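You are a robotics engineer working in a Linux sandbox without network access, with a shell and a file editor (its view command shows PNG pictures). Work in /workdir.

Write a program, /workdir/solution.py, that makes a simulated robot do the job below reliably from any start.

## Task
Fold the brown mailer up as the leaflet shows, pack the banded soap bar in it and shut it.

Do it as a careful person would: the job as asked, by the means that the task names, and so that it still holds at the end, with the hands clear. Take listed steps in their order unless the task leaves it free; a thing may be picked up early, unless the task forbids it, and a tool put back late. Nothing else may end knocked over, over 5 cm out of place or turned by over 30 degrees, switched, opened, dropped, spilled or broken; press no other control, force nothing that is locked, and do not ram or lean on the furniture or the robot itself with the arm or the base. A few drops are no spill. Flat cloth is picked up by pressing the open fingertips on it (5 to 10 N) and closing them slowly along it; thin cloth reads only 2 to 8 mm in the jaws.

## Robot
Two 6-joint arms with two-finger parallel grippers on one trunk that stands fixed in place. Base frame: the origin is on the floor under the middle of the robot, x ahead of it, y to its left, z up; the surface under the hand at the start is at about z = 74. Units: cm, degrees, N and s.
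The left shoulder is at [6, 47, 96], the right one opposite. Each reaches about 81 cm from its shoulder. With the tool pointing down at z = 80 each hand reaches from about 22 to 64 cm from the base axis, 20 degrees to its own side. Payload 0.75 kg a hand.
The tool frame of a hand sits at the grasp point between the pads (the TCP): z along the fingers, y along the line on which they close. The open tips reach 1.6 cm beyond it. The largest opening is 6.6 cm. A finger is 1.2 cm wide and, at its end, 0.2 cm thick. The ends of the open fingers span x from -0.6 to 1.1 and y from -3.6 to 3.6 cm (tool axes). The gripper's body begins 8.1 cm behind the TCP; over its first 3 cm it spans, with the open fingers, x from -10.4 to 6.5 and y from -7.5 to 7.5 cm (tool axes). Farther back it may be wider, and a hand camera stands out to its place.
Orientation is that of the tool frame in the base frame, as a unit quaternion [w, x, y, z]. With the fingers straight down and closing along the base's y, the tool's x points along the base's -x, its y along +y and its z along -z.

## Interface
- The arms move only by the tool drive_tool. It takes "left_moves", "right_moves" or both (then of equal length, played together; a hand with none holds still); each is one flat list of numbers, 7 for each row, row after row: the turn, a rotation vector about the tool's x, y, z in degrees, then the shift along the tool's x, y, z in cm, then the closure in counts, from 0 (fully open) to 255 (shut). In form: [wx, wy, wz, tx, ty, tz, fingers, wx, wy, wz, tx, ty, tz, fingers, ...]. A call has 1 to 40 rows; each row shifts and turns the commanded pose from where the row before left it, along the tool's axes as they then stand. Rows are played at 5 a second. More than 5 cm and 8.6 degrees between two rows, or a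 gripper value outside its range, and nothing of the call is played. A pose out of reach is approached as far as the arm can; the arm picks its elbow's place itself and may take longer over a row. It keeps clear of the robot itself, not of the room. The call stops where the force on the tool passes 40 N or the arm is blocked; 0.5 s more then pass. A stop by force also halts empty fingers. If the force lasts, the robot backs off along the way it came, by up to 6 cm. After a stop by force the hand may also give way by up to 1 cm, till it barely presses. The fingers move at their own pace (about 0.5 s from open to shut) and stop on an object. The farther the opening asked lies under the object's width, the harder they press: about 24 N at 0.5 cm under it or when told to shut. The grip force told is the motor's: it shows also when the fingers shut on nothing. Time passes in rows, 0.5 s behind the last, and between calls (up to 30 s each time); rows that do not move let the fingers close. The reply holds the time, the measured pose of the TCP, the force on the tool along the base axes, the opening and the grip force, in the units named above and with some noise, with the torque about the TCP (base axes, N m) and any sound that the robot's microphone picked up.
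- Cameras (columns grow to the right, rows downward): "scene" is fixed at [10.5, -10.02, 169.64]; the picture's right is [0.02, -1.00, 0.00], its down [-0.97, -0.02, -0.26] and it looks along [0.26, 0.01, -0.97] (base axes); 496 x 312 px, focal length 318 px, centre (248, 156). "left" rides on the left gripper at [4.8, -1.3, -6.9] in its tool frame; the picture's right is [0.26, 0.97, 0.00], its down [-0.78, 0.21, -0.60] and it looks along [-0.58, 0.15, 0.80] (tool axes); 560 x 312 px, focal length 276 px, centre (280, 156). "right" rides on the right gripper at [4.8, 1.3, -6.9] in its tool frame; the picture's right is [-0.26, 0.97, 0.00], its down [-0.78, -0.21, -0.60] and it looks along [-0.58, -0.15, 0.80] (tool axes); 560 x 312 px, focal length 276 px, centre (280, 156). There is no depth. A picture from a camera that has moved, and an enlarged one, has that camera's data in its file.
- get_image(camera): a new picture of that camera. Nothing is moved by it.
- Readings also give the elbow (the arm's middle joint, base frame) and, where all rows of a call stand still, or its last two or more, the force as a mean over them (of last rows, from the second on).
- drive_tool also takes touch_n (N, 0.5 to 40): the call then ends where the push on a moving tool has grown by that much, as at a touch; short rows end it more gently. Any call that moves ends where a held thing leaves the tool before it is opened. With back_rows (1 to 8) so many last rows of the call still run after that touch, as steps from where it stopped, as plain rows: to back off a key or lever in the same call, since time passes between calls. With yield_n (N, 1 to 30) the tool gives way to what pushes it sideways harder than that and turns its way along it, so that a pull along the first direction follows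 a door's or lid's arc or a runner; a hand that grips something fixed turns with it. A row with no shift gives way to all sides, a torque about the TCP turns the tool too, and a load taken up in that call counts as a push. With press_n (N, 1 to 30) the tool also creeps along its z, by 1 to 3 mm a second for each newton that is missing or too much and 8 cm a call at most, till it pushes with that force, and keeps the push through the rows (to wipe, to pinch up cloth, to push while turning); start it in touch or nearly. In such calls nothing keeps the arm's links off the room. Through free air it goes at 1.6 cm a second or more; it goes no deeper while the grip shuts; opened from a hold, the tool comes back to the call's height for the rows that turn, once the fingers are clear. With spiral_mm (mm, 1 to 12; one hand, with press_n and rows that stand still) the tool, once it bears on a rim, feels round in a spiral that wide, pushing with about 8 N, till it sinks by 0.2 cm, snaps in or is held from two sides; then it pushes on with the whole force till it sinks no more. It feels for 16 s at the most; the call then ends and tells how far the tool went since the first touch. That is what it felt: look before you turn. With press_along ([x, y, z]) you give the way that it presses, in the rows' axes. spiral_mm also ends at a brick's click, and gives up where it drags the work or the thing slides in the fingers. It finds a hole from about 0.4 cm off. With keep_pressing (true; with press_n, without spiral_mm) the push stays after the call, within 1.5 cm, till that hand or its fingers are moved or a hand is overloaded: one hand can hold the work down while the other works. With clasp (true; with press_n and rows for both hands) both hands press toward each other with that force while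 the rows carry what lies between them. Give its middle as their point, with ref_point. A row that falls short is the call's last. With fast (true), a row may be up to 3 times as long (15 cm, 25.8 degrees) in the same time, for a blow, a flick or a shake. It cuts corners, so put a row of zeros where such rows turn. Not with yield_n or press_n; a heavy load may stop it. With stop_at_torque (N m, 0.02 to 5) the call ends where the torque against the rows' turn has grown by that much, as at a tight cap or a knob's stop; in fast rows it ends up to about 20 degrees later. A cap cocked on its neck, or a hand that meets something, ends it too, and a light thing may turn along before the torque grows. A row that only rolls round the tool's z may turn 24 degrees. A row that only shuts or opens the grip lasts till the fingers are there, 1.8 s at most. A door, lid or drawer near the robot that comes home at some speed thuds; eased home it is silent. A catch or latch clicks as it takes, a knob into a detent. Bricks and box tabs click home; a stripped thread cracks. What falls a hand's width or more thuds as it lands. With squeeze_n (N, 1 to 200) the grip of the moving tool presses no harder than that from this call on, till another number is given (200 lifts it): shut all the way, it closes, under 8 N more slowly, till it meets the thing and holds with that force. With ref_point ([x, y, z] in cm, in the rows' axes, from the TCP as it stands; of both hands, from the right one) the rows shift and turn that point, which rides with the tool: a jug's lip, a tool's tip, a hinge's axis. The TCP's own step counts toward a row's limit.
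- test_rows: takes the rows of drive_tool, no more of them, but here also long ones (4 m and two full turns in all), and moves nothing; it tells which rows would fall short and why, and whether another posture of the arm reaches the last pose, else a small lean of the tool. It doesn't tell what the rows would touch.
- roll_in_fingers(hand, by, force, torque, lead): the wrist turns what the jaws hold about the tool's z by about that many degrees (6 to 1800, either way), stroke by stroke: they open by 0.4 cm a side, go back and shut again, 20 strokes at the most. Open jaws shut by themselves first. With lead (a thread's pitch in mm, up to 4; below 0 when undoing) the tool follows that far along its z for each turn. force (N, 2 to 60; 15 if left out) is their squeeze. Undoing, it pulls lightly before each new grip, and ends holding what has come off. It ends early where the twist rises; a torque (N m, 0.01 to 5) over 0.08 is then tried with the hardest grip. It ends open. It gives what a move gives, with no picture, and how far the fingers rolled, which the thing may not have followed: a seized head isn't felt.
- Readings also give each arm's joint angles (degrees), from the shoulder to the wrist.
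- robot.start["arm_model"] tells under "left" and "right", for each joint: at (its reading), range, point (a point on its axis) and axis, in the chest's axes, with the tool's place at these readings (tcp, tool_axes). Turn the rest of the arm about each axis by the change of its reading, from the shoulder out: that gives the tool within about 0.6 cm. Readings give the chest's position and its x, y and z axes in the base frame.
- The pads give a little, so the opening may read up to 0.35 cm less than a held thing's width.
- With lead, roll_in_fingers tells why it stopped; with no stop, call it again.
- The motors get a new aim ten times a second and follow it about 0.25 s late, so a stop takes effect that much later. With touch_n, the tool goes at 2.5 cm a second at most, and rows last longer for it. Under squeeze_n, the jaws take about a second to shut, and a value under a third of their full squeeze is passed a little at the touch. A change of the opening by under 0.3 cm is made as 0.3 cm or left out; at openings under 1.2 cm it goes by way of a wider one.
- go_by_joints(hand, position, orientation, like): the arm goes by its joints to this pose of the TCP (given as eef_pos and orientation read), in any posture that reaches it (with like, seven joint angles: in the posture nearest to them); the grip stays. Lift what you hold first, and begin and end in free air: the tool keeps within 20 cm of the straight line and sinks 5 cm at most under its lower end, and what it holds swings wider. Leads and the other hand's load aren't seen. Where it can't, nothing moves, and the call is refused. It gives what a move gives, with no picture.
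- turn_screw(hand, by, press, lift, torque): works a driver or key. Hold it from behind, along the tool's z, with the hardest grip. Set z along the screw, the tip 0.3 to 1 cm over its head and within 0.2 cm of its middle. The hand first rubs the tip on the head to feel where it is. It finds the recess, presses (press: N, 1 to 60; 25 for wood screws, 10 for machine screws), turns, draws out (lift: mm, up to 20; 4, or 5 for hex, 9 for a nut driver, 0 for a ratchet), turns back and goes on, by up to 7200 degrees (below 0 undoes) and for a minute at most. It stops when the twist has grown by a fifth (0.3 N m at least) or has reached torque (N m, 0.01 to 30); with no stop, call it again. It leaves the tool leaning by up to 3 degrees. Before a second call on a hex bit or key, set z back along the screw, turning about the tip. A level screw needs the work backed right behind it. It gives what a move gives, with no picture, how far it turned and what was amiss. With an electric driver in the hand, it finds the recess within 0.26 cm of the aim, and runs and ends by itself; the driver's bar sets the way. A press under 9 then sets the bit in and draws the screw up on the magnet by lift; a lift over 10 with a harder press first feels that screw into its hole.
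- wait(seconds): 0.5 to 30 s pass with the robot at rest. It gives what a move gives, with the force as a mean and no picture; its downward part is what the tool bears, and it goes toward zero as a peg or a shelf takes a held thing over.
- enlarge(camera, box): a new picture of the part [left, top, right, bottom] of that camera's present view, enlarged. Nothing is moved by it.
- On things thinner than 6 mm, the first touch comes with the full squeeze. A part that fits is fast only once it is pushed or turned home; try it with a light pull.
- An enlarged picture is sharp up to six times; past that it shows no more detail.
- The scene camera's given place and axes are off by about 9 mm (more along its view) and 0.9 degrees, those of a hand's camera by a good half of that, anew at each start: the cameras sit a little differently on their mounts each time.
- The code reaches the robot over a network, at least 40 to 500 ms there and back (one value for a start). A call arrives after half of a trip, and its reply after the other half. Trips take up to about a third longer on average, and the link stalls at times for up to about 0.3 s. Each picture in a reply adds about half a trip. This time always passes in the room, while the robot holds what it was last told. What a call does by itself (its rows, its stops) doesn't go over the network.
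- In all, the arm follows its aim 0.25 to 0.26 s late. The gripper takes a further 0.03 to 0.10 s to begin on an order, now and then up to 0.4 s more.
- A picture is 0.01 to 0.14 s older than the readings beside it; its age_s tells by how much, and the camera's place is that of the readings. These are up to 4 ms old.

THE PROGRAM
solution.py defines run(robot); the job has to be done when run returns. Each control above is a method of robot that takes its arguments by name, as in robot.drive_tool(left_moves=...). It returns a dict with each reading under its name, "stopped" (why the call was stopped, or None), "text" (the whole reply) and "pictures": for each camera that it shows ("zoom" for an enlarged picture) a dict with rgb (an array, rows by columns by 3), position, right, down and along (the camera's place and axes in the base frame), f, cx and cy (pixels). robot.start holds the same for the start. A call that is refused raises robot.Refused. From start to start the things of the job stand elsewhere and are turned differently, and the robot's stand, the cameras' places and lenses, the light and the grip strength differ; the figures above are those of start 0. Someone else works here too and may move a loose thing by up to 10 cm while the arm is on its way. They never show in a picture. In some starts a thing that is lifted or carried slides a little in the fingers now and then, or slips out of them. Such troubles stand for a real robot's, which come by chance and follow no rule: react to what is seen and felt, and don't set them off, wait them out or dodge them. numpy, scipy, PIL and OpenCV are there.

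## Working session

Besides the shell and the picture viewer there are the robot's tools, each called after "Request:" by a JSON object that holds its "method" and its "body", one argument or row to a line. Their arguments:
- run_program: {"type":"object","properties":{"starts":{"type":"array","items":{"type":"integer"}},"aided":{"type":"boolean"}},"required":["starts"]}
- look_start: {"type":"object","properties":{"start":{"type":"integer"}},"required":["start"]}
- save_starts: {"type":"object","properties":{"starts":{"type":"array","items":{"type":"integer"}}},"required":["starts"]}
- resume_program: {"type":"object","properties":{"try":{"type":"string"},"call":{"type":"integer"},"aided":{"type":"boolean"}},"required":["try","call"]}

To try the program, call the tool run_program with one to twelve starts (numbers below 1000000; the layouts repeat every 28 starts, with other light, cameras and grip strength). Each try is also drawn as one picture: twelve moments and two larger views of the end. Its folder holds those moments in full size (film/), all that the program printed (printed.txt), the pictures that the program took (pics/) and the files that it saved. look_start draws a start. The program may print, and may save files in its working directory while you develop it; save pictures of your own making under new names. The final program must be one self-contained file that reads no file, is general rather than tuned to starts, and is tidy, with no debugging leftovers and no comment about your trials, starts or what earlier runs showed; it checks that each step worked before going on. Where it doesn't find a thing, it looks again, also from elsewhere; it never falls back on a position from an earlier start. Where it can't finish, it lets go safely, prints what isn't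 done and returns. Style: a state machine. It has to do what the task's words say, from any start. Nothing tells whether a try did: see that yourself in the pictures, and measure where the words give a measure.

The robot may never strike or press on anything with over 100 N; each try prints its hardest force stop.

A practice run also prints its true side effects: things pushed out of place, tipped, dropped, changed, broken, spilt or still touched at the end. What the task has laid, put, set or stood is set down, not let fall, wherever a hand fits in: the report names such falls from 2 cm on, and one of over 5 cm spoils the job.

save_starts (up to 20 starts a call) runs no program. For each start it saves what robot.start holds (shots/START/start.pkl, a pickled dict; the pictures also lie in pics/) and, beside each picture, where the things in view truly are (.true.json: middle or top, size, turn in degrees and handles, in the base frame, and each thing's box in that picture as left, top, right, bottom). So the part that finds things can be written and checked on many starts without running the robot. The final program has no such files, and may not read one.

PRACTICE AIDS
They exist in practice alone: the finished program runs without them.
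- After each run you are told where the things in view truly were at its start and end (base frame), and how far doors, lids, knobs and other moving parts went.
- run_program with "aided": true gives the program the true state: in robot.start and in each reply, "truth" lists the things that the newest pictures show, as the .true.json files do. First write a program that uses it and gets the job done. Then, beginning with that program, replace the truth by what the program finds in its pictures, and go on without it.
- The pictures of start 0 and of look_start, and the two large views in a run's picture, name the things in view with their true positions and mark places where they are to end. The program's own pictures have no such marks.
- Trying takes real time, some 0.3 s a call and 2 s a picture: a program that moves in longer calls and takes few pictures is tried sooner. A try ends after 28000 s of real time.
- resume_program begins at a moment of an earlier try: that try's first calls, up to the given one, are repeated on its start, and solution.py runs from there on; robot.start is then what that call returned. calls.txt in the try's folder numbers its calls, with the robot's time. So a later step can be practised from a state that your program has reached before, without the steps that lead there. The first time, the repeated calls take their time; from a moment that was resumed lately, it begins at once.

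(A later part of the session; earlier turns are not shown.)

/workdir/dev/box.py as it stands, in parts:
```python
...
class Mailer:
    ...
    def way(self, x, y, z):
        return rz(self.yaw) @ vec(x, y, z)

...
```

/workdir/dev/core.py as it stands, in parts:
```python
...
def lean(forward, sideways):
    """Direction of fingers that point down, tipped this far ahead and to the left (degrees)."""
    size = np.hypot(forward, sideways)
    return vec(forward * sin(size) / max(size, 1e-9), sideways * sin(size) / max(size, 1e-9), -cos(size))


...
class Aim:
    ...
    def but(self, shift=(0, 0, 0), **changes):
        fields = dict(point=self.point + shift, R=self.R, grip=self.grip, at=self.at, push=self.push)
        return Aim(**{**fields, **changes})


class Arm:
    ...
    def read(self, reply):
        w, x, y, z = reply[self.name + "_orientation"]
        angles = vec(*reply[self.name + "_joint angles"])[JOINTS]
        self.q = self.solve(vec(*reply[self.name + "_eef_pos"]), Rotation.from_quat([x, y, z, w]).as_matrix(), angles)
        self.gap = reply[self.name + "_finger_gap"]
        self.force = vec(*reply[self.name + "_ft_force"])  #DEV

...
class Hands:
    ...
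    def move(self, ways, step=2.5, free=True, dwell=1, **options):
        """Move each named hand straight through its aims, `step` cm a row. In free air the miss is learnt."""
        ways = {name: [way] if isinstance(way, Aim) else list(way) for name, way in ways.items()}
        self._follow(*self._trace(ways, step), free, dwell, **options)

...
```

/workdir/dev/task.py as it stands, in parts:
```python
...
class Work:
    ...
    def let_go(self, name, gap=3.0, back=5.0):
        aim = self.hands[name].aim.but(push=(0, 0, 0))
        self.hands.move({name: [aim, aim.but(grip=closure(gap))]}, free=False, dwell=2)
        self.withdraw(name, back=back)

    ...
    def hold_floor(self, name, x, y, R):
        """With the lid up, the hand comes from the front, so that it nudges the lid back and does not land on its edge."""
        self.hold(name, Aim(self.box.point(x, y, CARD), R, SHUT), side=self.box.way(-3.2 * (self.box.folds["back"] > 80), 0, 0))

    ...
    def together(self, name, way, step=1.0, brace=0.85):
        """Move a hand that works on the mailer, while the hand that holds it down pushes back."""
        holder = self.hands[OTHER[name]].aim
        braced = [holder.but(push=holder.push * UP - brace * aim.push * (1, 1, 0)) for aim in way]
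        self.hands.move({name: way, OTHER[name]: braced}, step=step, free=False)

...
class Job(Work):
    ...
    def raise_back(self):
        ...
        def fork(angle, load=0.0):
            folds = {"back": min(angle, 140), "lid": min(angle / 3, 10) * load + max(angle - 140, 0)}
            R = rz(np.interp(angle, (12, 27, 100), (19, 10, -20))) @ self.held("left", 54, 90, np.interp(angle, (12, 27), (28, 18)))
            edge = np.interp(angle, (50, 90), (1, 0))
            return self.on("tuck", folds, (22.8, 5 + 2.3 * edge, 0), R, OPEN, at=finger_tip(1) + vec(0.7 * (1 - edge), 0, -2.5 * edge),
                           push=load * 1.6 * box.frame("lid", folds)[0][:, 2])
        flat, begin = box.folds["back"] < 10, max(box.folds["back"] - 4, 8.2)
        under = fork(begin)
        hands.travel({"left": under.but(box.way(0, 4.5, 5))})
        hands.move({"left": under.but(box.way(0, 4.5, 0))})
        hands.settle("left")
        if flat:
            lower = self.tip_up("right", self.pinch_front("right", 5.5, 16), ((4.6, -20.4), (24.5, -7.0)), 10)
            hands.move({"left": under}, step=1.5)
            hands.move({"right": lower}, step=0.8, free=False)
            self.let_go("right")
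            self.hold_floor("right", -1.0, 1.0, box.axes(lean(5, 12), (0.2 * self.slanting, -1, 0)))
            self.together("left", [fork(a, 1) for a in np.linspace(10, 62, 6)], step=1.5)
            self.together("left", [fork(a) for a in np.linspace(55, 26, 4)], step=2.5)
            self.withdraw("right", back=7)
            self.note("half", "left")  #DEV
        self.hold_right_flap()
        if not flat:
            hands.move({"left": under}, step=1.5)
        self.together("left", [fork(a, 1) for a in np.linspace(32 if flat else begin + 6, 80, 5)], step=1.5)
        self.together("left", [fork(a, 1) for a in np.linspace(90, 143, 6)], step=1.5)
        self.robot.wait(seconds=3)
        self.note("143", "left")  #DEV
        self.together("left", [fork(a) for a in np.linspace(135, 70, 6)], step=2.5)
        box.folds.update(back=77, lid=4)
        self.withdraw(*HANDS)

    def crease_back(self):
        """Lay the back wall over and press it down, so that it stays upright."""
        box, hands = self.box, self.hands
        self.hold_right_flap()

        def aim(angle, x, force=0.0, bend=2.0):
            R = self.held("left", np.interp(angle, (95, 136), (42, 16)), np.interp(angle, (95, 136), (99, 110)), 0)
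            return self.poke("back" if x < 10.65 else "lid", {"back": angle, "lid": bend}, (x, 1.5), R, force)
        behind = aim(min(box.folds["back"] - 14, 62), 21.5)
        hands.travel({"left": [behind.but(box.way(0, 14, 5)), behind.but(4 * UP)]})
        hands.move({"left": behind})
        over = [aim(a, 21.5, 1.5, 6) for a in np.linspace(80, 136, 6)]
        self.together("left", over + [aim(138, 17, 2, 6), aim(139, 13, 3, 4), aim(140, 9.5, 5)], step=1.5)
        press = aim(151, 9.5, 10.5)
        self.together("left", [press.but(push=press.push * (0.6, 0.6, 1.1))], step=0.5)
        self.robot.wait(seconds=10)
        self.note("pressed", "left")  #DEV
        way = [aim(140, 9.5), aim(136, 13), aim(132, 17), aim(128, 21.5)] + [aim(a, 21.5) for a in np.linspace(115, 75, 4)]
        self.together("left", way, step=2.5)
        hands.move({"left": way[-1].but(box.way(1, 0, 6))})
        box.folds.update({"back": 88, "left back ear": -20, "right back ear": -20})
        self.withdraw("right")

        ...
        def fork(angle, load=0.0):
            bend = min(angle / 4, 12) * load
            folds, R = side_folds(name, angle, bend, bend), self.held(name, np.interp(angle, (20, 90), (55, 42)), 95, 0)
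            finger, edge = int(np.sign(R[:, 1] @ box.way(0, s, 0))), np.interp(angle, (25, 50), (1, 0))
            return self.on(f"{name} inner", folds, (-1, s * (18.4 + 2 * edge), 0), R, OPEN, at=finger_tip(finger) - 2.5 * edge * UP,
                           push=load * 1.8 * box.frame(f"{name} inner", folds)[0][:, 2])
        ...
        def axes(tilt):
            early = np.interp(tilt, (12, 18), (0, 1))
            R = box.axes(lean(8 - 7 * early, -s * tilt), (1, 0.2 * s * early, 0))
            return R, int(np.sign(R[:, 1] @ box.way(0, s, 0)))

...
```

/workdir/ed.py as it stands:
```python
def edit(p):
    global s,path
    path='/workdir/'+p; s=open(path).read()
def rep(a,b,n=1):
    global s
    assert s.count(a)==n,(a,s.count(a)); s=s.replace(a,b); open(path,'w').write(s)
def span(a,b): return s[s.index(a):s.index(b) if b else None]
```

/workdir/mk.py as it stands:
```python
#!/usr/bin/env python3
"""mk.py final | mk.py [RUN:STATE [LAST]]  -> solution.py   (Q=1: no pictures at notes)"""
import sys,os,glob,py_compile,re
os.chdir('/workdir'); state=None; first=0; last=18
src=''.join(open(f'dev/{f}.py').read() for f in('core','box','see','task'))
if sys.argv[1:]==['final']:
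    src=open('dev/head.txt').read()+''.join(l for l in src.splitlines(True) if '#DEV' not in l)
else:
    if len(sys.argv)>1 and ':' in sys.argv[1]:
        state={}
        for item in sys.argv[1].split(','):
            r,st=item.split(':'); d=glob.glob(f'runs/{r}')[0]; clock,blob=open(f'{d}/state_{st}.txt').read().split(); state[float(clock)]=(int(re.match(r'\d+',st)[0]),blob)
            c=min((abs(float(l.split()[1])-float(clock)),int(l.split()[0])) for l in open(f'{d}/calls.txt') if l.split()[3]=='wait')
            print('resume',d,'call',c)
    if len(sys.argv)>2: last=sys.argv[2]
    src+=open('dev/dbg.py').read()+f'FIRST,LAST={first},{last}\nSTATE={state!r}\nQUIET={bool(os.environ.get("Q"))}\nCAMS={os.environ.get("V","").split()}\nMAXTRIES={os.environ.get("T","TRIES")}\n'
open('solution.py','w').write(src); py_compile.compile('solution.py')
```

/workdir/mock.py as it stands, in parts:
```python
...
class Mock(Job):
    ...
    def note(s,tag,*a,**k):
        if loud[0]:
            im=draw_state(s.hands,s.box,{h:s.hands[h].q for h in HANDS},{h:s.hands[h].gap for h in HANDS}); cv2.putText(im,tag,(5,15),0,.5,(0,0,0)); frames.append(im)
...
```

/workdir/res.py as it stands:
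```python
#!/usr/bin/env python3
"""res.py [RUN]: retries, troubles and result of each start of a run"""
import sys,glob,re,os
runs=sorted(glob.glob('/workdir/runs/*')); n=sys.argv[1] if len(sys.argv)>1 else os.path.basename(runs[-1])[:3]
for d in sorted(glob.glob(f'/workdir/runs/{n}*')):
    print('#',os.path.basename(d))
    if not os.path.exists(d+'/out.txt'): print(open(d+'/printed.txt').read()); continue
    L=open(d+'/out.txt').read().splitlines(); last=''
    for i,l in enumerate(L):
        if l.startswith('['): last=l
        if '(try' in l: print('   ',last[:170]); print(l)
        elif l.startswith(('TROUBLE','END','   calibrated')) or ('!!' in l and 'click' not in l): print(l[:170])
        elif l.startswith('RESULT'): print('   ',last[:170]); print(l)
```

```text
truly, parts that move: brown mailer right front ear turns from 90 (shut) to 0 (open) degrees: -0 at the start, -7.5 to 142.9 on the way, 89.4 at the end; brown mailer left outer wall turns from 90 (shut) to 0 (open) degrees: -0 at the start, -0 to 90.5 on the way, 89.6 at the end; brown mailer left back ear turns from 90 (shut) to 0 (open) degrees: 0 at the start, -25.1 to 138.4 on the way, 89.5 at the end; brown mailer left wall top turns from 90 (shut) to 0 (open) degrees: -0 at the start, -0 to 95 on the way, 80 at the end; brown mailer back wall turns from 90 (shut) to 0 (open) degrees: -0 at the start, -0 to 146.9 on the way, 91.4 at the end; brown mailer right wall top turns from 90 (shut) to 0 (open) degrees: -0 at the start, -0 to 98.1 on the way, 80.6 at the end; brown mailer right inner wall turns from 90 (shut) to 0 (open) degrees: -0 at the start, -0 to 110.3 on the way, 98.6 at the end; brown mailer right outer wall turns from 90 (shut) to 0 (open) degrees: -0 at the start, -0.1 to 90.5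 on the way, 89.6 at the end
   sizes [0.15 0.12 0.17 0.49 0.24 0.24 0.26 0.12 0.13 0.11 0.15 0.1  0.06 0.13 0.09 0.05 0.13 0.1  0.09 0.03 0.01]
   sizes [0.1  0.12 0.13 0.26 0.16 0.26 0.13 0.13 0.12 0.15 0.1  0.06 0.13 0.09 0.05 0.13 0.1  0.09 0.03 0.01]
   located [9, 11] [34.18  3.94 29.85]
   sizes [0.09 0.09 0.26 0.05 0.12 0.08 0.11 0.08 0.09 0.16 0.04 0.16 0.11 0.05 0.1  0.1  0.06 0.12 0.12 0.13 0.09 0.06]
   located [11, 11] [34.29  3.99 29.73]

start 81: the program ran to its end; ended at 1161 s after 572 calls; force stops 0; side effects: none; picture: runs/120_start81/film.png
truly, at the start (base frame, cm): brown mailer middle [35.0, 3.0, 74.1], turned -79.0 degrees; banded soap bar middle [28.9, -26.1, 75.5], turned -29.0 degrees; brown mailer inside top [35.4, 3.0, 74.3], turned -79.0 degrees; guest soap middle [38.8, -37.0, 76.7], turned -88.0 degrees; guest soap middle [44.8, -37.0, 76.7], turned -93.0 degrees; guest soap middle [32.8, -37.0, 76.7], turned -92.0 degrees; brown mailer right inner wall middle [38.4, -14.4, 74.1], turned to -0.0 degrees (shut 90.0, open 0.0); brown mailer right wall top middle [37.8, -11.5, 74.1], turned to -0.0 degrees (shut 90.0, open 0.0); guest soap middle [26.8, -37.0, 76.7], turned -87.0 degrees; brown mailer right outer wall middle [37.2, -8.4, 74.1], turned to -0.0 degrees (shut 90.0, open 0.0); brown mailer right back ear middle [44.7, -6.1, 74.1], turned to 0.0 degrees (shut 90.0, open 0.0); brown mailer front wall middle [27.3, 1.5, 74.1], turned to 0.0 degrees (shut 90.0, open 0.0); brown mailer left front ear middle [25.4, 12.0, 74.1], turned to -0.0 degrees (shut 90.0, open 0.0); brown mailer left outer wall middle [32.9, 14.4, 74.1], turned to -0.0 degrees (shut 90.0, open 0.0); brown mailer left wall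 top middle [32.3, 17.4, 74.1], turned to -0.0 degrees (shut 90.0, open 0.0); brown mailer right lid wing middle [52.3, -3.6, 74.1], turned to 0.0 degrees (shut 90.0, open 0.0)
truly, at the end (base frame, cm): brown mailer middle [32.5, -3.8, 74.1], turned -90.0 degrees; guest soap middle [32.8, -37.0, 76.7], turned -92.0 degrees; guest soap middle [26.8, -37.0, 76.7], turned -87.0 degrees; guest soap middle [38.8, -37.0, 76.7], turned -88.0 degrees; guest soap middle [44.8, -37.0, 76.7], turned -93.0 degrees; brown mailer right wall top middle [32.4, -12.3, 79.7], turned to 80.8 degrees (shut 90.0, open 0.0); brown mailer right outer wall middle [32.4, -12.6, 76.9], turned to 89.6 degrees (shut 90.0, open 0.0); brown mailer right inner wall middle [32.4, -11.9, 77.1], turned to 98.3 degrees (shut 90.0, open 0.0); brown mailer left wall top middle [32.5, 4.8, 79.7], turned to 81.0 degrees (shut 90.0, open 0.0); brown mailer left outer wall middle [32.5, 5.1, 76.9], turned to 89.6 degrees (shut 90.0, open 0.0); brown mailer left inner wall middle [32.5, 4.4, 77.1], turned to 98.1 degrees (shut 90.0, open 0.0); brown mailer lid middle [32.5, -3.8, 79.4], turned to 91.3 degrees (shut 90.0, open 0.0); brown mailer left lid wing middle [32.6, 3.8, 77.4], turned to 93.8 degrees (shut 90.0, open 0.0); brown mailer tuck flap middle [27.6, -3.7, 76.8], turned to 88.2 degrees (shut 90.0, open 0.0); brown mailer front wall middle [27.3, -3.7, 76.9], turned to 89.1 degrees (shut 90.0, open 0.0); brown mailer back wall middle [37.6, -3.8, 76.9], turned to 91.4 degrees (shut 90.0, open 0.0)
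truly, parts that move: brown mailer right inner wall turns from 90 (shut) to 0 (open) degrees: -0 at the start, -0 to 110.9 on the way, 98.3 at the end; brown mailer right wall top turns from 90 (shut) to 0 (open) degrees: -0 at the start, -0 to 98.8 on the way, 80.8 at the end; brown mailer right outer wall turns from 90 (shut) to 0 (open) degrees: -0 at the start, -0.1 to 90.5 on the way, 89.6 at the end; brown mailer right back ear turns from 90 (shut) to 0 (open) degrees: 0 at the start, -31.1 to 143.1 on the way, 89.5 at the end; brown mailer front wall turns from 90 (shut) to 0 (open) degrees: 0 at the start, 0 to 137.6 on the way, 89.1 at the end; brown mailer left front ear turns from 90 (shut) to 0 (open) degrees: -0 at the start, -6 to 148.6 on the way, 89.4 at the end; brown mailer left outer wall turns from 90 (shut) to 0 (open) degrees: -0 at the start, -0 to 90.5 on the way, 89.6 at the end; brown mailer left wall top turns from 90 (shut) to 0 (open) degrees: -0 at the start, -0 to 97.9 on the way, 81 at the end
   sizes [0.17 0.06 0.1  0.07 0.13 0.11 0.05 0.24 0.19 0.05 0.05 0.09 0.22 0.34 0.18 0.17 0.19 1.32 0.78 0.15 0.2  0.12]
   sizes [0.17 0.06 0.1  0.07 0.13 0.11 0.05 0.24 0.19 0.05 0.05 0.08 0.23 0.37 0.14 0.12 0.16 0.81 0.12 0.18 0.16]
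   sizes [0.17 0.06 0.1  0.07 0.13 0.11 0.05 0.24 0.19 0.05 0.04 0.08 0.25 0.37 0.1  0.11 0.16 0.11 0.13 0.2 ]
   located [11, 9] [34.99  3.59 11.22]
   sizes [0.12 0.09 0.12 0.06 0.12 0.06 0.06 0.11 0.13 0.09 0.09 0.08 0.1  0.09 0.04 0.07 0.08 0.18 0.18 0.07 0.16 0.12]
   located [11, 11] [35.15  3.57 11.22]
```

```bash
cd /workdir && ./res.py 120 | cut -c1-165; echo; grep -v confirm runs/120_start111/out.txt | cut -c1-200 | tail -32
```

```text
# 120_start111
   calibrated [39.49  7.91 34.87] [11, 11]
   !! 373.5 {'heard': 'thud'}
END Lost('the mailer is not seen standing on the table') Traceback (most recent call last):
    [9] look 383s [  25.2    1.1 -132.5] fit 0.03 back=110 front=80 Lbe=-20 lid=-5 Rbe=-20 | off [ -12.2   -8.6 -204.3] TILT 80 
RESULT 4 383s
# 120_start56
   calibrated [27.86 -3.8   2.08] [11, 11]
    [3] look 188s [35.6  0.8 10.1] fit 0.98  | off [0.  0.1 0. ]  
== 1 lift the front wall (try 1)
    [4] look 231s [35.7  0.8 10.4] fit 0.97 front=9 | off [0.1 0.  0.4]  
== 1 lift the front wall (try 2)
    [22] look 1307s [33.3 -3.6  0.1] fit 0.86 back=89 front=89 Lw=93 lid=90 Rw=94 tuck=88 | off [ 0.1 -0.   0.1]  
RESULT 19 1310s
# 120_start57
   calibrated [ 34.45  -8.19 -23.78] [11, 11]
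    [4] look 209s [36.3  1.1  9. ] fit 0.99 front=15 | off [ 0.2 -0.1 -0.2]  
== 1 lift the front wall (try 1)
    [22] look 1224s [32.9 -3.4 -0.3] fit 0.92 back=89 front=89 Lw=93 lid=104 Rw=96 tuck=88 | off [ 0.1 -0.  -0.5]  
RESULT 19 1226s
# 120_start58
   calibrated [31.63 -8.46 22.9 ] [11, 11]
    [3] look 207s [35.6  0.8 10.1] fit 0.99 front=14 | off [ 0.1  0.1 -0.8]  
== 1 lift the front wall (try 1)
    [22] look 1417s [32.3 -3.8  0.3] fit 0.88 back=89 front=89 Lw=91 lid=91 Rw=96 tuck=86 | off [ 0.1 -0.  -0.6]  
RESULT 19 1421s
# 120_start60
   calibrated [33.77 -4.61 16.13] [11, 11]
    [3] look 188s [36.7  0.9 12.5] fit 0.98 front=12 | off [0.  0.  0.3]  
== 1 lift the front wall (try 1)
    [23] look 1318s [32.3 -3.3  0.7] fit 0.83 back=89 front=89 Lw=93 lid=90 Rw=95 tuck=88 | off [ 0.1 -0.   0.6]  
RESULT 19 1322s
# 120_start62
   calibrated [ 36.57  -3.05 -11.24] [11, 11]
    [3] look 178s [36.5 -1.9  6.2] fit 0.98 front=6 | off [ 0.1 -0.1  0.5]  
== 1 lift the front wall (try 1)
   !! 803.5 {'stopped': 'stopped in row 4 (right hand): the held thing left the tool; the commanded pose is now the measured one', 'stopped in row 4 (right hand)': '
    [22] look 1232s [32.9 -6.4  0.6] fit 0.91 back=89 front=89 Lw=96 lid=90 Rw=97 tuck=88 | off [ 0.3 -0.1  0.9]  
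RESULT 19 1235s
# 120_start63
   calibrated [26.56 -5.23 -1.71] [11, 11]
    [3] look 214s [35.4 -2.7  8.5] fit 0.99 front=14 | off [ 0.1 -0.1 -0.8]  
== 1 lift the front wall (try 1)
    [22] look 1445s [32.5 -7.4  0.1] fit 0.81 back=89 front=89 Lw=89 lid=90 Rw=96 tuck=87 | off [-0.  -0.1 -0.2]  
RESULT 19 1450s
# 120_start66
   calibrated [32.17  2.81 19.18] [11, 11]
    [3] look 194s [35.6  2.6 11. ] fit 0.99  | off [ 0.   0.1 -0.2]  
== 1 lift the front wall (try 1)
   !! 855.9 {'stopped': 'stopped in row 4 (right hand): the held thing left the tool; the commanded pose is now the measured one', 'stopped in row 4 (right hand)': '
    [23] look 1336s [32.2 -1.8  0.3] fit 0.89 back=89 front=89 Lw=96 lid=90 Rw=98 tuck=86 | off [-0.  -0.2 -0.9]  
RESULT 19 1340s
# 120_start67
   calibrated [ 35.19  -3.81 -29.99] [11, 11]
    [4] look 235s [36.2 -2.3  8.7] fit 0.98 front=9 | off [ 0.1  0.  -0.3]  
== 1 lift the front wall (try 1)
    [23] look 1431s [32.5 -6.9 -0.6] fit 0.86 back=89 front=89 Lw=100 lid=90 Rw=99 tuck=87 | off [ 0.  -0.1 -0.6]  
RESULT 19 1436s
# 120_start76
   calibrated [34.29  3.99 29.73] [11, 11]
    [3] look 179s [36.1  2.9 12.7] fit 0.98 front=11 | off [ 0.1  0.1 -0. ]  
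== 1 lift the front wall (try 1)
    [23] look 1291s [32.7 -1.9  0.5] fit 0.88 back=89 front=89 Lw=90 lid=90 Rw=96 tuck=88 | off [ 0.  -0.2 -0.2]  Rw+6
RESULT 19 1295s
# 120_start81
   calibrated [35.15  3.57 11.22] [11, 11]
    [21] look 1159s [32.7 -3.2  0. ] fit 0.85 back=89 front=89 Lw=96 lid=89 Rw=99 tuck=88 | off [ 0.   0.1 -0.2]  Rw+5
RESULT 19 1161s
# 120_start99
   calibrated [43.07  6.64 26.19] [11, 11]
    [22] look 1247s [ 36.9   7.1 -11.1] fit 0.94 back=89 front=89 Lw=103 lid=92 Rw=93 tuck=88 | off [-0.1 -0.1 -0.3]  Lw+8
RESULT 19 1250s

[2] look 132s [41.2  4.6 26. ] fit 0.98  | off [0.  0.  0.1]  
  . scooped r miss [-0.1 -0.3 -0.2] F [-1  3 -3] gap 5.07 l miss [0.4 0.2 0.5] F [ 9 -7 22] gap 0.0
[3] look 171s [41.2  4.7 26.1] fit 0.98 front=32 | off [0.1 0.1 0.2]  
== 2 fold the front wall up 
  . swept r miss [-0.3 -0.2 -0.1] F [-3 -2  4] gap 2.65
[4] look 210s [41.3  4.7 26.7] fit 0.98 front=80 | off [ 0.1  0.1 -0.1]  
== 3 raise the back wall 
  . half l miss [0.1 0.  0.1] F [ 0 -1  0] gap 6.6
  . 143 l miss [-0.2 -1.   0.9] F [ 4 -7  2] gap 6.6 q [ 50  21 118 108  29 -60] dq [ 1.  -0.5 -1.1 -0.5 -0.2 -0.2]
[5] look 295s [38.2  0.3 44.3] fit 0.86 back=71 front=81 | off [ 0.1 -0.   0.4]  tuck+15 Rw+7
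== 4 crease the back wall 
[6] look 322s [41.6  5.  26.6] fit 0.85 back=65 front=80 | off [0.  0.  0.8]  tuck+15 Rw+7
  . pressed l miss [-1.  -2.1  1.3] F [ 2 -5 14] gap 0.0 q [44 44 78 16 47 58] dq [ 2.2 -0.8 -1.   0.3  0.   0.8]
   !! 373.5 {'heard': 'thud'}
[7] look 374s [28.3 -3.4 15.4] fit 0.15 back=110 front=91 lid=5 Rbe=5 | off [ -9.1 -13.1 -56.4] TILT 80 front+13 back+22 tuck+12 Lbe+19 Rbe+24 Rw+11
[8] look 378s [ 34.6   1.5 -21.4] fit 0.00 back=110 front=80 Lbe=65 lid=30 Rbe=25 | off [ -2.8  -8.2 -93.2] TILT 80 
[9] look 383s [  25.2    1.1 -132.5] fit 0.03 back=110 front=80 Lbe=-20 lid=-5 Rbe=-20 | off [ -12.2   -8.6 -204.3] TILT 80 
END Lost('the mailer is not seen standing on the table') Traceback (most recent call last):
  File "solution.py", line 1891, in run
    work_through(job,agenda)
    ~~~~~~~~~~~~^^^^^^^^^^^^
  File "solution.py", line 1793, in work_through
    if attempt(job, state, tries[state.task]):
       ~~~~~~~^^^^^^^^^^^^^^^^^^^^^^^^^^^^^^^
  File "solution.py", line 1774, in attempt
    job.look(*state.parts)
    ~~~~~~~~^^^^^^^^^^^^^^
  File "solution.py", line 966, in look
    raise Lost("the mailer is not seen standing on the table")
<run_path>.Lost: the mailer is not seen standing on the table

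RESULT 4 383s
```

View /workdir/runs/120_start111/film.png

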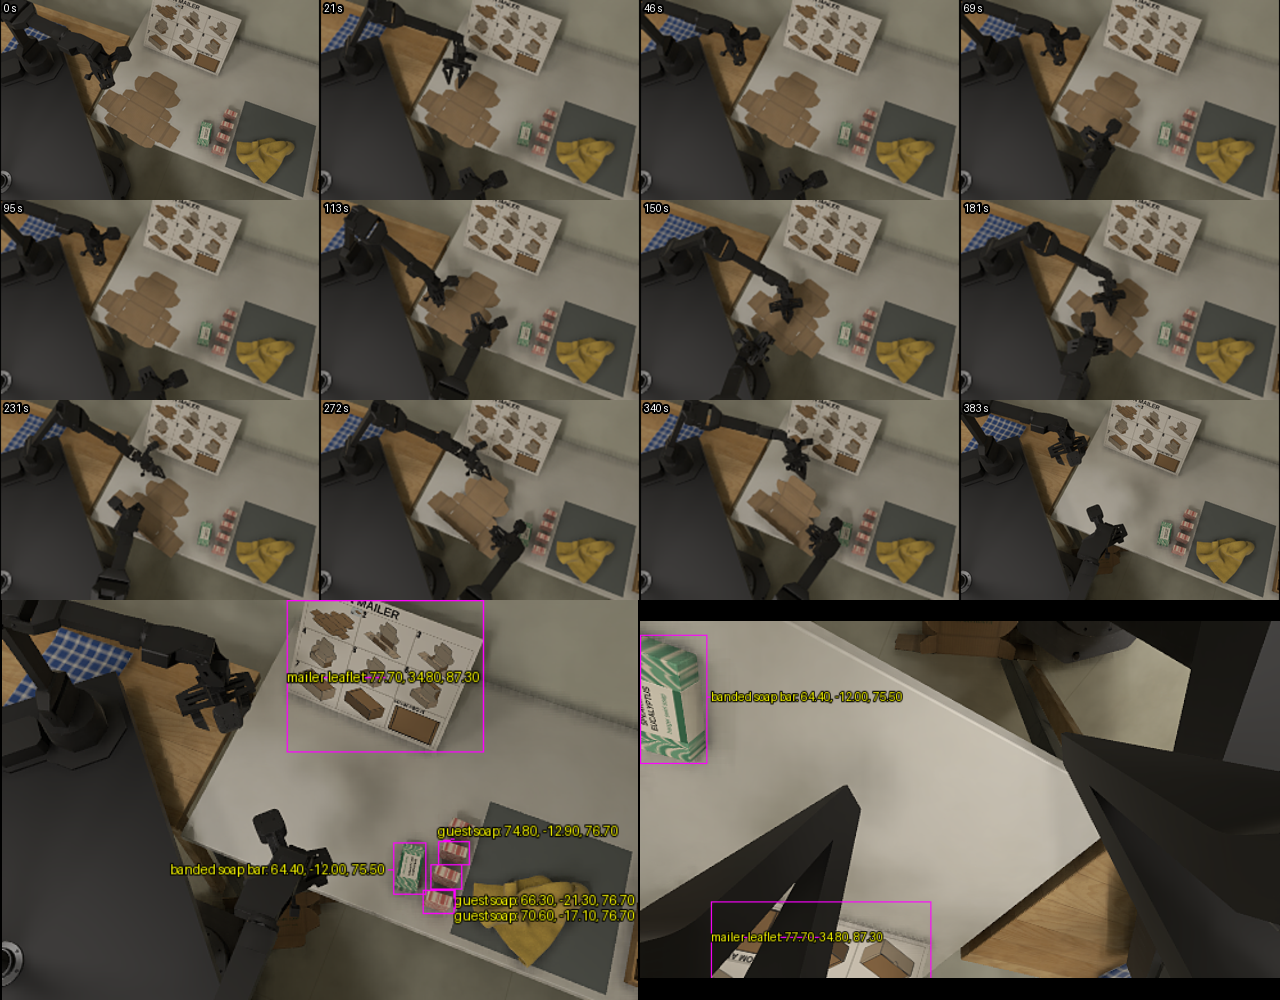

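```bash
cd /workdir && for d in runs/120_*; do echo "# $d"; awk '/^== 3 /{p=1; print last} /^== 5 /{p=0} /^\[/{last=$0} p&&!/confirm|^==|half|Trace|File|\^\^|~~/{print}' $d/out.txt | sed -E 's/\| off.*//; s/ gap.*//; s/fit [0-9.]+//' | cut -c1-90 | head -7 | tr '\n' ';'; echo; done; grep -A12 "== 1 lift" runs/120_start56/out.txt | cut -c1-150 | head -16; grep -h pried runs/120_*/out.txt | cut -c1-120
```

```text
# runs/120_start111
[4] look 210s [41.3  4.7 26.7]  front=80 ;  . 143 l miss [-0.2 -1.   0.9] F [ 4 -7  2];[5] look 295s [38.2  0.3 44.3]  back=71 front=81 ;[6] look 322s [41.6  5.  26.6]  back=65 front=80 ;  . pressed l miss [-1.  -2.1  1.3] F [ 2 -5 14];   !! 373.5 {'heard': 'thud'};[7] look 374s [28.3 -3.4 15.4]  back=110 front=91 lid=5 Rbe=5 ;
# runs/120_start56
[6] look 311s [35.7  0.7 10.8]  front=80 ;  . 143 l miss [ 0.2 -0.1 -0.1] F [ 6 -6 -1];[7] look 394s [35.7  0.   9.6]  back=77 front=80 lid=6 ;  . pressed l miss [-0.6 -1.   1.1] F [ 4 -5 13];[8] look 449s [35.1 -0.2 11.9]  back=89 front=80 Lbe=-13 lid=5 Rbe=-13 ;
# runs/120_start57
[6] look 292s [36.3  0.8 10.3]  front=80 ;  . 143 l miss [-0. -0.  0.] F [-1  2  0];[7] look 376s [36.3  0.2  8.4]  back=80 front=79 ;  . pressed l miss [-0.7 -1.   1. ] F [ 7 -8 12];[8] look 426s [35.9  0.1  9.6]  back=91 front=79 Lbe=-13 Rbe=-13 ;
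# runs/120_start58
[5] look 300s [35.5  0.8 10.9]  front=80 ;  . 143 l miss [ 0.4 -0.1  0.3] F [ 6 -5 -2];[6] look 392s [35.3 -0.   9.5]  back=76 front=80 lid=3 ;  . pressed l miss [-1.  -1.4  1.3] F [ 4 -5 13];[7] look 454s [35.1 -0.4  9.9]  back=88 front=80 Lbe=-13 Rbe=-13 ;
# runs/120_start60
[6] look 302s [35.8  1.4 11.4]  front=79 ;  . 143 l miss [ 0.2  0.1 -0.2] F [ 5 -4 -4];[7] look 388s [35.9  1.1 10.9]  back=81 front=78 ;  . pressed l miss [-1.  -1.5  1.2] F [-5  3 15];[8] look 440s [35.2  1.1 13.2]  back=90 front=78 Lbe=-16 lid=6 Rbe=-15 ;
# runs/120_start62
[6] look 300s [35.9 -1.3  9.5]  front=80 ;  . 143 l miss [ 0.2  0.  -0.1] F [ 7 -6 -2];[7] look 386s [36.  -2.   8.5]  back=76 front=80 lid=7 ;  . pressed l miss [-1.3 -1.4  1.2] F [  7 -10  13];[8] look 435s [35.7 -2.2  9.7]  back=88 front=79 Lbe=-13 lid=6 Rbe=-13 ;
# runs/120_start63
[5] look 309s [35.4 -2.6  9.2]  front=81 ;  . 143 l miss [0.1 0.1 0.1] F [ 6 -5  0];[6] look 402s [35.4 -3.3  8.1]  back=81 front=80 ;  . pressed l miss [-1.5 -1.3  1.3] F [-5  6 14];[7] look 460s [34.8 -3.6  9.9]  back=89 front=79 Lbe=-16 lid=5 Rbe=-16 ;
# runs/120_start66
[5] look 275s [35.9  2.6 11.9]  front=80 ;  . 143 l miss [ 0.2  0.2 -0.1] F [ 5 -4 -3];[6] look 370s [35.7  2.  11.8]  back=81 front=79 ;  . pressed l miss [-0.7 -1.   1.1] F [-3  4 13];[7] look 426s [35.1  1.7 13.9]  back=88 front=79 Lbe=-13 lid=6 Rbe=-12 ;
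# runs/120_start67
[6] look 322s [36.2 -2.1  9.8]  front=79 ;  . 143 l miss [-0.1  0.3 -0.3] F [-2  4  0];[7] look 423s [34.1 -3.  -6.1]  back=77 front=80 lid=7 ;[8] look 459s [35.5 -2.8  9.5]  back=75 front=80 lid=7 ;  . pressed l miss [-1.2 -1.2  1.2] F [-1 -1 12];[9] look 518s [34.8 -3.1 11.5]  back=89 front=79 Lbe=-14 lid=6 Rbe=-14 ;
# runs/120_start76
[5] look 262s [36.1  3.  13.5]  front=79 ;  . 143 l miss [ 0.1 -0.   0.1] F [ 4 -2  0];[6] look 352s [36.   2.4 12.1]  back=80 front=79 ;  . pressed l miss [-0.7 -1.   1.1] F [-2  2 10];[7] look 405s [35.3  2.1 13.7]  back=90 front=79 Lbe=-13 Rbe=-12 ;
# runs/120_start81
[4] look 213s [36.4  1.8 10.8]  front=79 ;[5] look 241s [35.6  1.2 10.3]  front=79 ;  . 143 l miss [ 0.1  0.1 -0. ] F [ 4 -4 -1];[6] look 325s [35.5  0.7  9. ]  back=76 front=79 lid=5 ;  . pressed l miss [-0.9 -1.3  1.2] F [-5  4 14];[7] look 374s [35.2  0.6  9.9]  back=86 front=79 Lbe=-11 lid=10 Rbe=-13 ;
# runs/120_start99
[4] look 219s [41.9  4.4 26.4]  front=81 ;  . 143 l miss [-0.1  0.2 -0.3] F [-1  0 -2];[5] look 308s [37.8 -0.5 30.7]  back=70 front=80 ;[6] look 336s [41.9  4.4 25.8]  back=69 front=81 ;  . pressed l miss [-0.4 -1.   1.1] F [-2  3 12];[7] look 391s [41.8  2.1 22.8]  back=79 front=81 Lbe=-8 Rbe=-10 ;
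== 1 lift the front wall 
   confirm [-0.01  0.04 -0.09] 0.83
[2] look 142s [35.7  0.9 10. ] fit 0.97  | off [ 0.   0.1 -0.1]  
   confirm [-0.05  0.05  0.05] 0.92
  . pried r miss [ 3.7 -1.4  0.1] F [-2 -3 -2] gap 4.9 l miss [0.1 0.3 0.4] F [17 -9 24] gap 0.0
[3] look 188s [35.6  0.8 10.1] fit 0.98  | off [0.  0.1 0. ]  
== 1 lift the front wall (try 1)
   confirm [-0.07  0.07  0.05] 0.91
  . pried r miss [ 3.8 -1.3  0.2] F [ 0  2 -1] gap 4.9 l miss [0.  0.3 0.4] F [12 -4 22] gap 0.0
[4] look 231s [35.7  0.8 10.4] fit 0.97 front=9 | off [0.1 0.  0.4]  
== 1 lift the front wall (try 2)
   confirm [-0.03  0.07  0.03] 0.92
  . pried r miss [ 2.6 -0.8 -0.2] F [ 0  6 -1] gap 4.94 l miss [0.1 0.3 0.4] F [12 -5 22] gap 0.0
[5] look 272s [35.7  0.6 10.7] fit 0.98 front=34 | off [0.1 0.1 0.6]  
== 2 fold the front wall up 
   confirm [-0.05  0.06  0.05] 0.93
  . pried r miss [ 3.7 -1.4  0.1] F [-2 -3 -2] gap 4.9 l miss [0.1 0.3 0.4] F [17 -9 24] gap 0.0
  . pried r miss [ 3.8 -1.3  0.2] F [ 0  2 -1] gap 4.9 l miss [0.  0.3 0.4] F [12 -4 22] gap 0.0
  . pried r miss [ 2.6 -0.8 -0.2] F [ 0  6 -1] gap 4.94 l miss [0.1 0.3 0.4] F [12 -5 22] gap 0.0
  . pried r miss [0.  0.1 0. ] F [-16  -8   4] gap 5.33 l miss [-0.1  0.3  0.4] F [16 -8 21] gap 0.0
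  . pried r miss [ 2.8 -1.  -0.2] F [-5 -6 -6] gap 4.99 l miss [-0.1  0.3  0.4] F [ 8  0 26] gap 0.0
  . pried r miss [-0.5 -0.2 -0.4] F [-16  -9   3] gap 5.21 l miss [-0.2  0.3  0.4] F [16 -7 22] gap 0.0
  . pried r miss [ 2.4 -0.7 -0. ] F [-5 -3 -4] gap 4.94 l miss [-0.   0.3  0.5] F [ 6  1 20] gap 0.0
  . pried r miss [ 3.7 -1.6 -0.2] F [ 0  2 -1] gap 5.0 l miss [0.2 0.4 0.5] F [ 0  6 26] gap 0.0
  . pried r miss [ 2.4 -0.9 -0.4] F [-6 -7 -4] gap 5.02 l miss [0.2 0.4 0.5] F [15 -7 24] gap 0.0
  . pried r miss [ 4.4 -1.7  0. ] F [ 0 -2 -2] gap 4.97 l miss [0.1 0.5 0.3] F [15 -7 24] gap 0.0
  . pried r miss [ 2.9 -0.8  0.3] F [ -9 -10  -2] gap 5.04 l miss [0.  0.6 0.3] F [-3  7 22] gap 0.0
  . pried r miss [-0.5 -0.1 -0.3] F [-15  -5   3] gap 5.21 l miss [-0.2  0.3  0.3] F [ 2  6 22] gap 0.0
  . pried r miss [ 2.8 -1.1 -0.7] F [-4  1 -6] gap 4.94 l miss [-0.   0.3  0.3] F [ 9 -4 21] gap 0.0
  . pried r miss [ 3.9 -1.5 -0.1] F [ 3  6 -2] gap 4.97 l miss [-0.1  0.2  0.4] F [14 -5 25] gap 0.0
  . pried r miss [0.2 0.1 0.1] F [-14  -9   3] gap 5.19 l miss [0.  0.3 0.4] F [ 8 -1 21] gap 0.0
  . pried r miss [ 3.9 -1.7 -0.2] F [ 2  6 -2] gap 5.02 l miss [-0.1  0.4  0.3] F [16 -8 21] gap 0.0
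  . pried r miss [ 2.5 -0.8 -0.2] F [-2  6 -2] gap 5.02 l miss [-0.1  0.3  0.3] F [ 9 -4 20] gap 0.0
  . pried r miss [ 3.9 -1.7 -0.2] F [-4 -6 -2] gap 5.0 l miss [0.2 0.5 0.3] F [ 6  1 23] gap 0.0
  . pried r miss [ 2.4 -0.9 -0.3] F [-4 -1 -4] gap 5.03 l miss [-0.   0.4  0.3] F [11 -3 24] gap 0.0
  . pried r miss [0.1 0.1 0.2] F [-11   1   5] gap 5.11 l miss [0.1 0.4 0.4] F [ 0  6 20] gap 0.0
```

```bash
cd /workdir && cat dev/box.py | sed -n 1,107p; cat dev/coll.py | head -30
```

```text
# ---------------------------------------------------------------- the mailer

CARD = 0.3


def _panels():
    """name: (parent, a point on its crease, the way out across the crease, outline) on the flat blank."""
    def across(*half):
        return [*half, *[(x, -y) for x, y in half[::-1]]]

    def along(*half):
        return [*half, *[(-x, y) for x, y in half[::-1]]]

    panels = {
        "base": (None, (-5.15, 0), (1, 0), across((-5.15, 8.82), (5.14, 8.82))),
        "front": ("base", (-5.15, 0), (-1, 0), across((-9.9, 0.4), (-10.6, 1.0), (-10.6, 8.55), (-5.15, 8.55))),
        "back": ("base", (5.14, 0), (1, 0), across((5.14, 8.55), (10.65, 8.55))),
        "lid": ("back", (10.65, 0), (1, 0), across((10.65, 7.8), (20.61, 7.8))),
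        "tuck": ("lid", (20.61, 0), (1, 0), across((20.61, 7.3), (23.6, 7.3), (24.5, 7.05), (25.2, 6.4), (25.45, 5.5))),
    }
    ear = [(5.5, 8.5), (5.5, 12.95), (5.85, 13.3), (8.85, 13.3), (10.3, 10.7), (10.45, 8.5)]
    wing = [(10.8, 7.72), (10.9, 8.2), (11.4, 9.3), (12.3, 10.35), (13.6, 11.4), (15.25, 12.38), (18.35, 12.38), (20.05, 7.72)]
    for side, s in SIDE.items():
        for name, parent, crease, outline in (
                ("front ear", "front", 8.5, [(-x, y) for x, y in ear]),
                ("back ear", "back", 8.5, ear),
                ("wing", "lid", 7.72, wing),
                ("outer", "base", 8.82, along((-5.25, 8.82), (-5.25, 14.34))),
                ("top", f"{side} outer", 14.34, along((-4.92, 14.34), (-4.92, 15.01))),
                ("inner", f"{side} top", 15.01, along((-4.89, 15.01), (-4.6, 20.38), (-0.95, 20.38), (-0.9, 20.68)))):
            panels[f"{side} {name}"] = (parent, (0, s * crease), (0, s), [(x, s * y) for x, y in outline])
    return panels


def _rims(spacing=0.5):
    """Points along the panels' edges: which panel, where on the blank, and the way out there."""
    rims = []
    for index, (*_, outline) in enumerate(PANELS.values()):
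        corners = np.array([(x, y, 0.0) for x, y in outline])
        sense = np.sign(cross(corners, np.roll(corners, -1, 0))[:, 2].sum())
        for a, b in zip(corners, np.roll(corners, -1, 0)):
            length = np.linalg.norm(b - a)
            if length > 1.0:
                way = unit(b - a)
                rims += [(index, a + way * t, sense * cross(way, UP)) for t in np.linspace(0.3, length - 0.3, int(length / spacing))]
    return [np.array(column) for column in zip(*rims)]


PANELS = _panels()
RIM_PANEL, RIM_SPOT, RIM_OUT = _rims()
LOCKED = (90.0, 81.0, 99.0)     # outer wall, top and inner wall of a side whose tab is in its slot


def side_folds(side, outer, top, inner):
    return {f"{side} outer": outer, f"{side} top": top, f"{side} inner": inner}


def locked_folds(side):
    return {**side_folds(side, *LOCKED), **dict.fromkeys(("front", "back", f"{side} front ear", f"{side} back ear"), 89.0)}


class Mailer:
    """Where the mailer's base lies, and how far each crease is folded."""

    def __init__(self, x, y, yaw, folds=None):
        self.centre, self.yaw = vec(x, y, TABLE), yaw
        self.folds = {**dict.fromkeys(PANELS, 0.0), **(folds or {})}

    @property
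    def place(self):
        return vec(*self.centre[:2], self.yaw)

    def locked(self, panel):
        """Whether a side wall whose tab is in its slot holds this panel fast."""
        return any(panel in locked_folds(side) and side_folds(side, *LOCKED).items() <= self.folds.items() for side in HANDS)

    def frame(self, panel="base", folds=None):
        """Rotation and shift that take points of the flat blank to where that panel has them."""
        parent, crease, out, _ = PANELS[panel]
        R, t = self.frame(parent, folds) if parent else (rz(self.yaw), self.centre)
        angle = (folds or {}).get(panel, self.folds[panel])
        fold, pivot = turn((out[1] * angle, -out[0] * angle, 0)), vec(*crease, CARD / 2)
        return R @ fold, t + R @ (pivot - fold @ pivot)

    def point(self, x, y, z, panel="base", folds=None):
        R, t = self.frame(panel, folds)
        return t + R @ vec(x, y, z)

    def way(self, x, y, z):
        return rz(self.yaw) @ vec(x, y, z)

    def axes(self, z, x):
        return tool_axes(self.way(*z), self.way(*x))

    def points(self, panels, spots):
        """Where spots of the blank are now, given the numbers of their panels."""
        R, t = map(np.array, zip(*map(self.frame, PANELS)))
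        return np.einsum("nij,nj->ni", R[panels], spots) + t[panels]

    def faces(self):
        """Corners of both faces of every panel."""
        for panel, (*_, outline) in PANELS.items():
            R, t = self.frame(panel)
            for z in (0.0, CARD):
                yield np.array([(x, y, z) for x, y in outline]) @ R.T + t

# ---- clearance checks (development)
from scipy.spatial import ConvexHull
import itertools
def _box(x,y,z): return np.array(list(itertools.product(x,y,z)),float)
def hand_parts(name,gap):
    g=gap/2; P={}
    for s in (1,-1):
        P[f'finger{s:+d}']=np.vstack([_box((-.15,1.05),(s*g,s*(g+.2)),(1.6,)),_box((-3.7,2.5),(s*(g+.4),s*(g+2.9)),(-5.3,)),_box((-3,1.5),(s*(g+.4),s*(g+2.6)),(-7.8,))])
    P['rail']=_box((-3,2.5),(-7.5,7.5),(-7.8,-10.6)); P['motor']=_box((-4.4,3.2),(-3.5,3.5),(-9,-21))
    P['dummy']=_box((-11,-4),(-2.4,2.4),(-8.3,-13.3)); c=-1.3*SIDE[name]; P['cam']=_box((2.5,6.5),(c-1.4,c+1.4),(-6.5,-9.7))
    return P
from scipy.optimize import nnls
def hull_dist(A,B):
    D=(A[:,None]-B[None]).reshape(-1,3); lam,_=nnls(np.vstack([D.T,np.full(len(D),1e3)]),np.array([0,0,0,1e3]))
    return float(np.linalg.norm(lam@D/lam.sum()))
def arm_world(arm,q,gap):
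    p,R=arm.pose(q); W={k:v@R.T+p for k,v in hand_parts(arm.name,gap).items()}
    _,_,ax,pt=arm.chain(q+arm.offsets); wr=p-20*R[:,2]; el=pt[2]+arm.shift
    u=unit(wr-el); a=ax[2]; b=cross(u,a); W['forearm']=np.array([c+i*2.8*a+j*2.8*b for c in (el,wr+2*u) for i in(1,-1) for j in (1,-1)])
    return W
ROOM={'beam':_box((-10,17),(-70,70),(76,83.3)),'table':_box((19,80),(-80,23),(70,74)),'leaflet':np.array([(x,y,z) for y in(-20,18) for x,z in((62,74),(72,99),(82,74))],float),
      'wood':_box((18,62),(24,80),(70,75.1)),'guests':_box((25.5,46),(-40,-34.3),(74,79.4))}
def box_world(m):
    return {k:np.array([m.point(x,y,z,k) for x,y in PANELS[k][3] for z in (0,CARD)]) for k in PANELS}
def clearances(H,m,qs,gaps,moving,extra={}):
    W={h:arm_world(H[h],qs[h],gaps[h]) for h in HANDS}; B=box_world(m) if m else {}; out={}
    def test(key,A,C):
        if (A.min(0)-C.max(0)).max()>2.5 or (C.min(0)-A.max(0)).max()>2.5: return
        out[key]=min(out.get(key,9),hull_dist(A,C))
```

```bash
cd /workdir && python3 - <<'EOF'
exec(open('/workdir/ed.py').read()); edit('dev/task.py')
rep('''            hands.move({"left": under}, step=1.5)
            hands.move({"right": lower}, step=0.8, free=False)
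            self.let_go("right")
            self.hold_floor("right", -1.0, 1.0, box.axes(lean(5, 12), (0.2 * self.slanting, -1, 0)))
''','''            self.note("tipped", "right")  #DEV
            hands.move({"left": under}, step=1.5)
            hands.move({"right": lower}, step=0.8, free=False)
            self.let_go("right")
            self.hold_floor("right", -1.0, 1.0, box.axes(lean(5, 12), (0.2 * self.slanting, -1, 0)))
            self.note("held", "right")  #DEV
''')
rep('''        self.together("left", [fork(a, 1) for a in np.linspace(32 if flat else begin + 6, 80, 5)], step=1.5)
''','''        self.note("flap held", "right")  #DEV
        self.together("left", [fork(a, 1) for a in np.linspace(32 if flat else begin + 6, 80, 5)], step=1.5)
        self.note("80", "left", "right")  #DEV
''')
rep('self.note("143", "left")','self.note("143", "left", "right")')
rep('''        box.folds.update(back=77, lid=4)
''','''        self.note("70", "left", "right")  #DEV
        box.folds.update(back=77, lid=4)
''')
rep('self.note("pressed", "left")','self.note("pressed", "left", "right")')
rep('''        hands.move({"left": way[-1].but(box.way(1, 0, 6))})
''','''        self.note("eased", "left", "right")  #DEV
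        hands.move({"left": way[-1].but(box.way(1, 0, 6))})
''')
EOF
./mk.py 120_start111:3,120_start99:3,120_start67:3 4
```

```text
resume runs/120_start111 call (0.0, 122)
resume runs/120_start99 call (0.0, 114)
resume runs/120_start67 call (0.0, 144)
```

Request:
{"method": "resume_program", "body": {
  "try": "runs/120_start111",
  "call": 122,
  "aided": true
}}

```text
start 111: the program ran to its end; ended at 395 s after 101 calls; force stops 0; side effects: none; picture: runs/121_start111/film.png
truly, at the start (base frame, cm): brown mailer middle [39.6, 7.7, 74.1], turned -55.0 degrees; banded soap bar middle [64.4, -12.0, 75.5], turned -128.0 degrees; brown mailer inside top [40.0, 7.9, 74.3], turned -55.0 degrees; brown mailer left outer wall middle [33.0, 17.2, 74.1], turned to -0.0 degrees (shut 90.0, open 0.0); brown mailer left wall top middle [31.2, 19.8, 74.1], turned to -0.0 degrees (shut 90.0, open 0.0); brown mailer left front ear middle [27.1, 12.1, 74.1], turned to -0.0 degrees (shut 90.0, open 0.0); brown mailer left inner wall middle [29.5, 22.2, 74.1], turned to -0.0 degrees (shut 90.0, open 0.0); brown mailer left back ear middle [39.9, 20.9, 74.1], turned to 0.0 degrees (shut 90.0, open 0.0); brown mailer front wall middle [33.2, 3.2, 74.1], turned to 0.0 degrees (shut 90.0, open 0.0); brown mailer back wall middle [46.1, 12.2, 74.1], turned to -0.0 degrees (shut 90.0, open 0.0); brown mailer left lid wing middle [47.0, 24.6, 74.1], turned to 0.0 degrees (shut 90.0, open 0.0); brown mailer lid middle [52.5, 16.6, 74.1], turned to -0.0 degrees (shut 90.0, open 0.0); brown mailer right front ear middle [39.4, -5.5, 74.1], turned to -0.0 degrees (shut 90.0, open 0.0); brown mailer right outer wall middle [46.2, -1.8, 74.1], turned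 to -0.0 degrees (shut 90.0, open 0.0); brown mailer right back ear middle [52.1, 3.3, 74.1], turned to 0.0 degrees (shut 90.0, open 0.0); brown mailer right wall top middle [48.0, -4.4, 74.1], turned to -0.0 degrees (shut 90.0, open 0.0)
truly, at the end (base frame, cm): brown mailer middle [38.9, -11.7, 7.9], turned -66.0 degrees; banded soap bar middle [64.4, -12.0, 75.5], turned -128.0 degrees; brown mailer inside top [38.6, -11.8, 8.2], turned -66.0 degrees; guest soap middle [66.3, -21.3, 76.7], turned -42.0 degrees; guest soap middle [70.6, -17.1, 76.7], turned -47.0 degrees; mailer leaflet middle [77.7, 34.8, 87.3], turned -49.0 degrees; guest soap middle [74.8, -12.9, 76.7], turned -43.0 degrees
truly, parts that move: brown mailer left outer wall turns from 90 (shut) to 0 (open) degrees: -0 at the start, -0 to 0.4 on the way, 0.1 at the end; brown mailer left wall top turns from 90 (shut) to 0 (open) degrees: -0 at the start, -0 to 0.1 on the way, 0.1 at the end; brown mailer left front ear turns from 90 (shut) to 0 (open) degrees: -0 at the start, -10.4 to -0 on the way, -0.7 at the end; brown mailer left inner wall turns from 90 (shut) to 0 (open) degrees: -0 at the start, -0 to -0 on the way, -0 at the end; brown mailer left back ear turns from 90 (shut) to 0 (open) degrees: 0 at the start, -37.6 to 0.1 on the way, -17.5 at the end; brown mailer front wall turns from 90 (shut) to 0 (open) degrees: 0 at the start, 0 to 139.8 on the way, 73.7 at the end; brown mailer back wall turns from 90 (shut) to 0 (open) degrees: -0 at the start, -0 to 150.6 on the way, 87.8 at the end; brown mailer left lid wing turns from 90 (shut) to 0 (open) degrees: 0 at the start, 0 to 0 on the way, 0 at the end
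```

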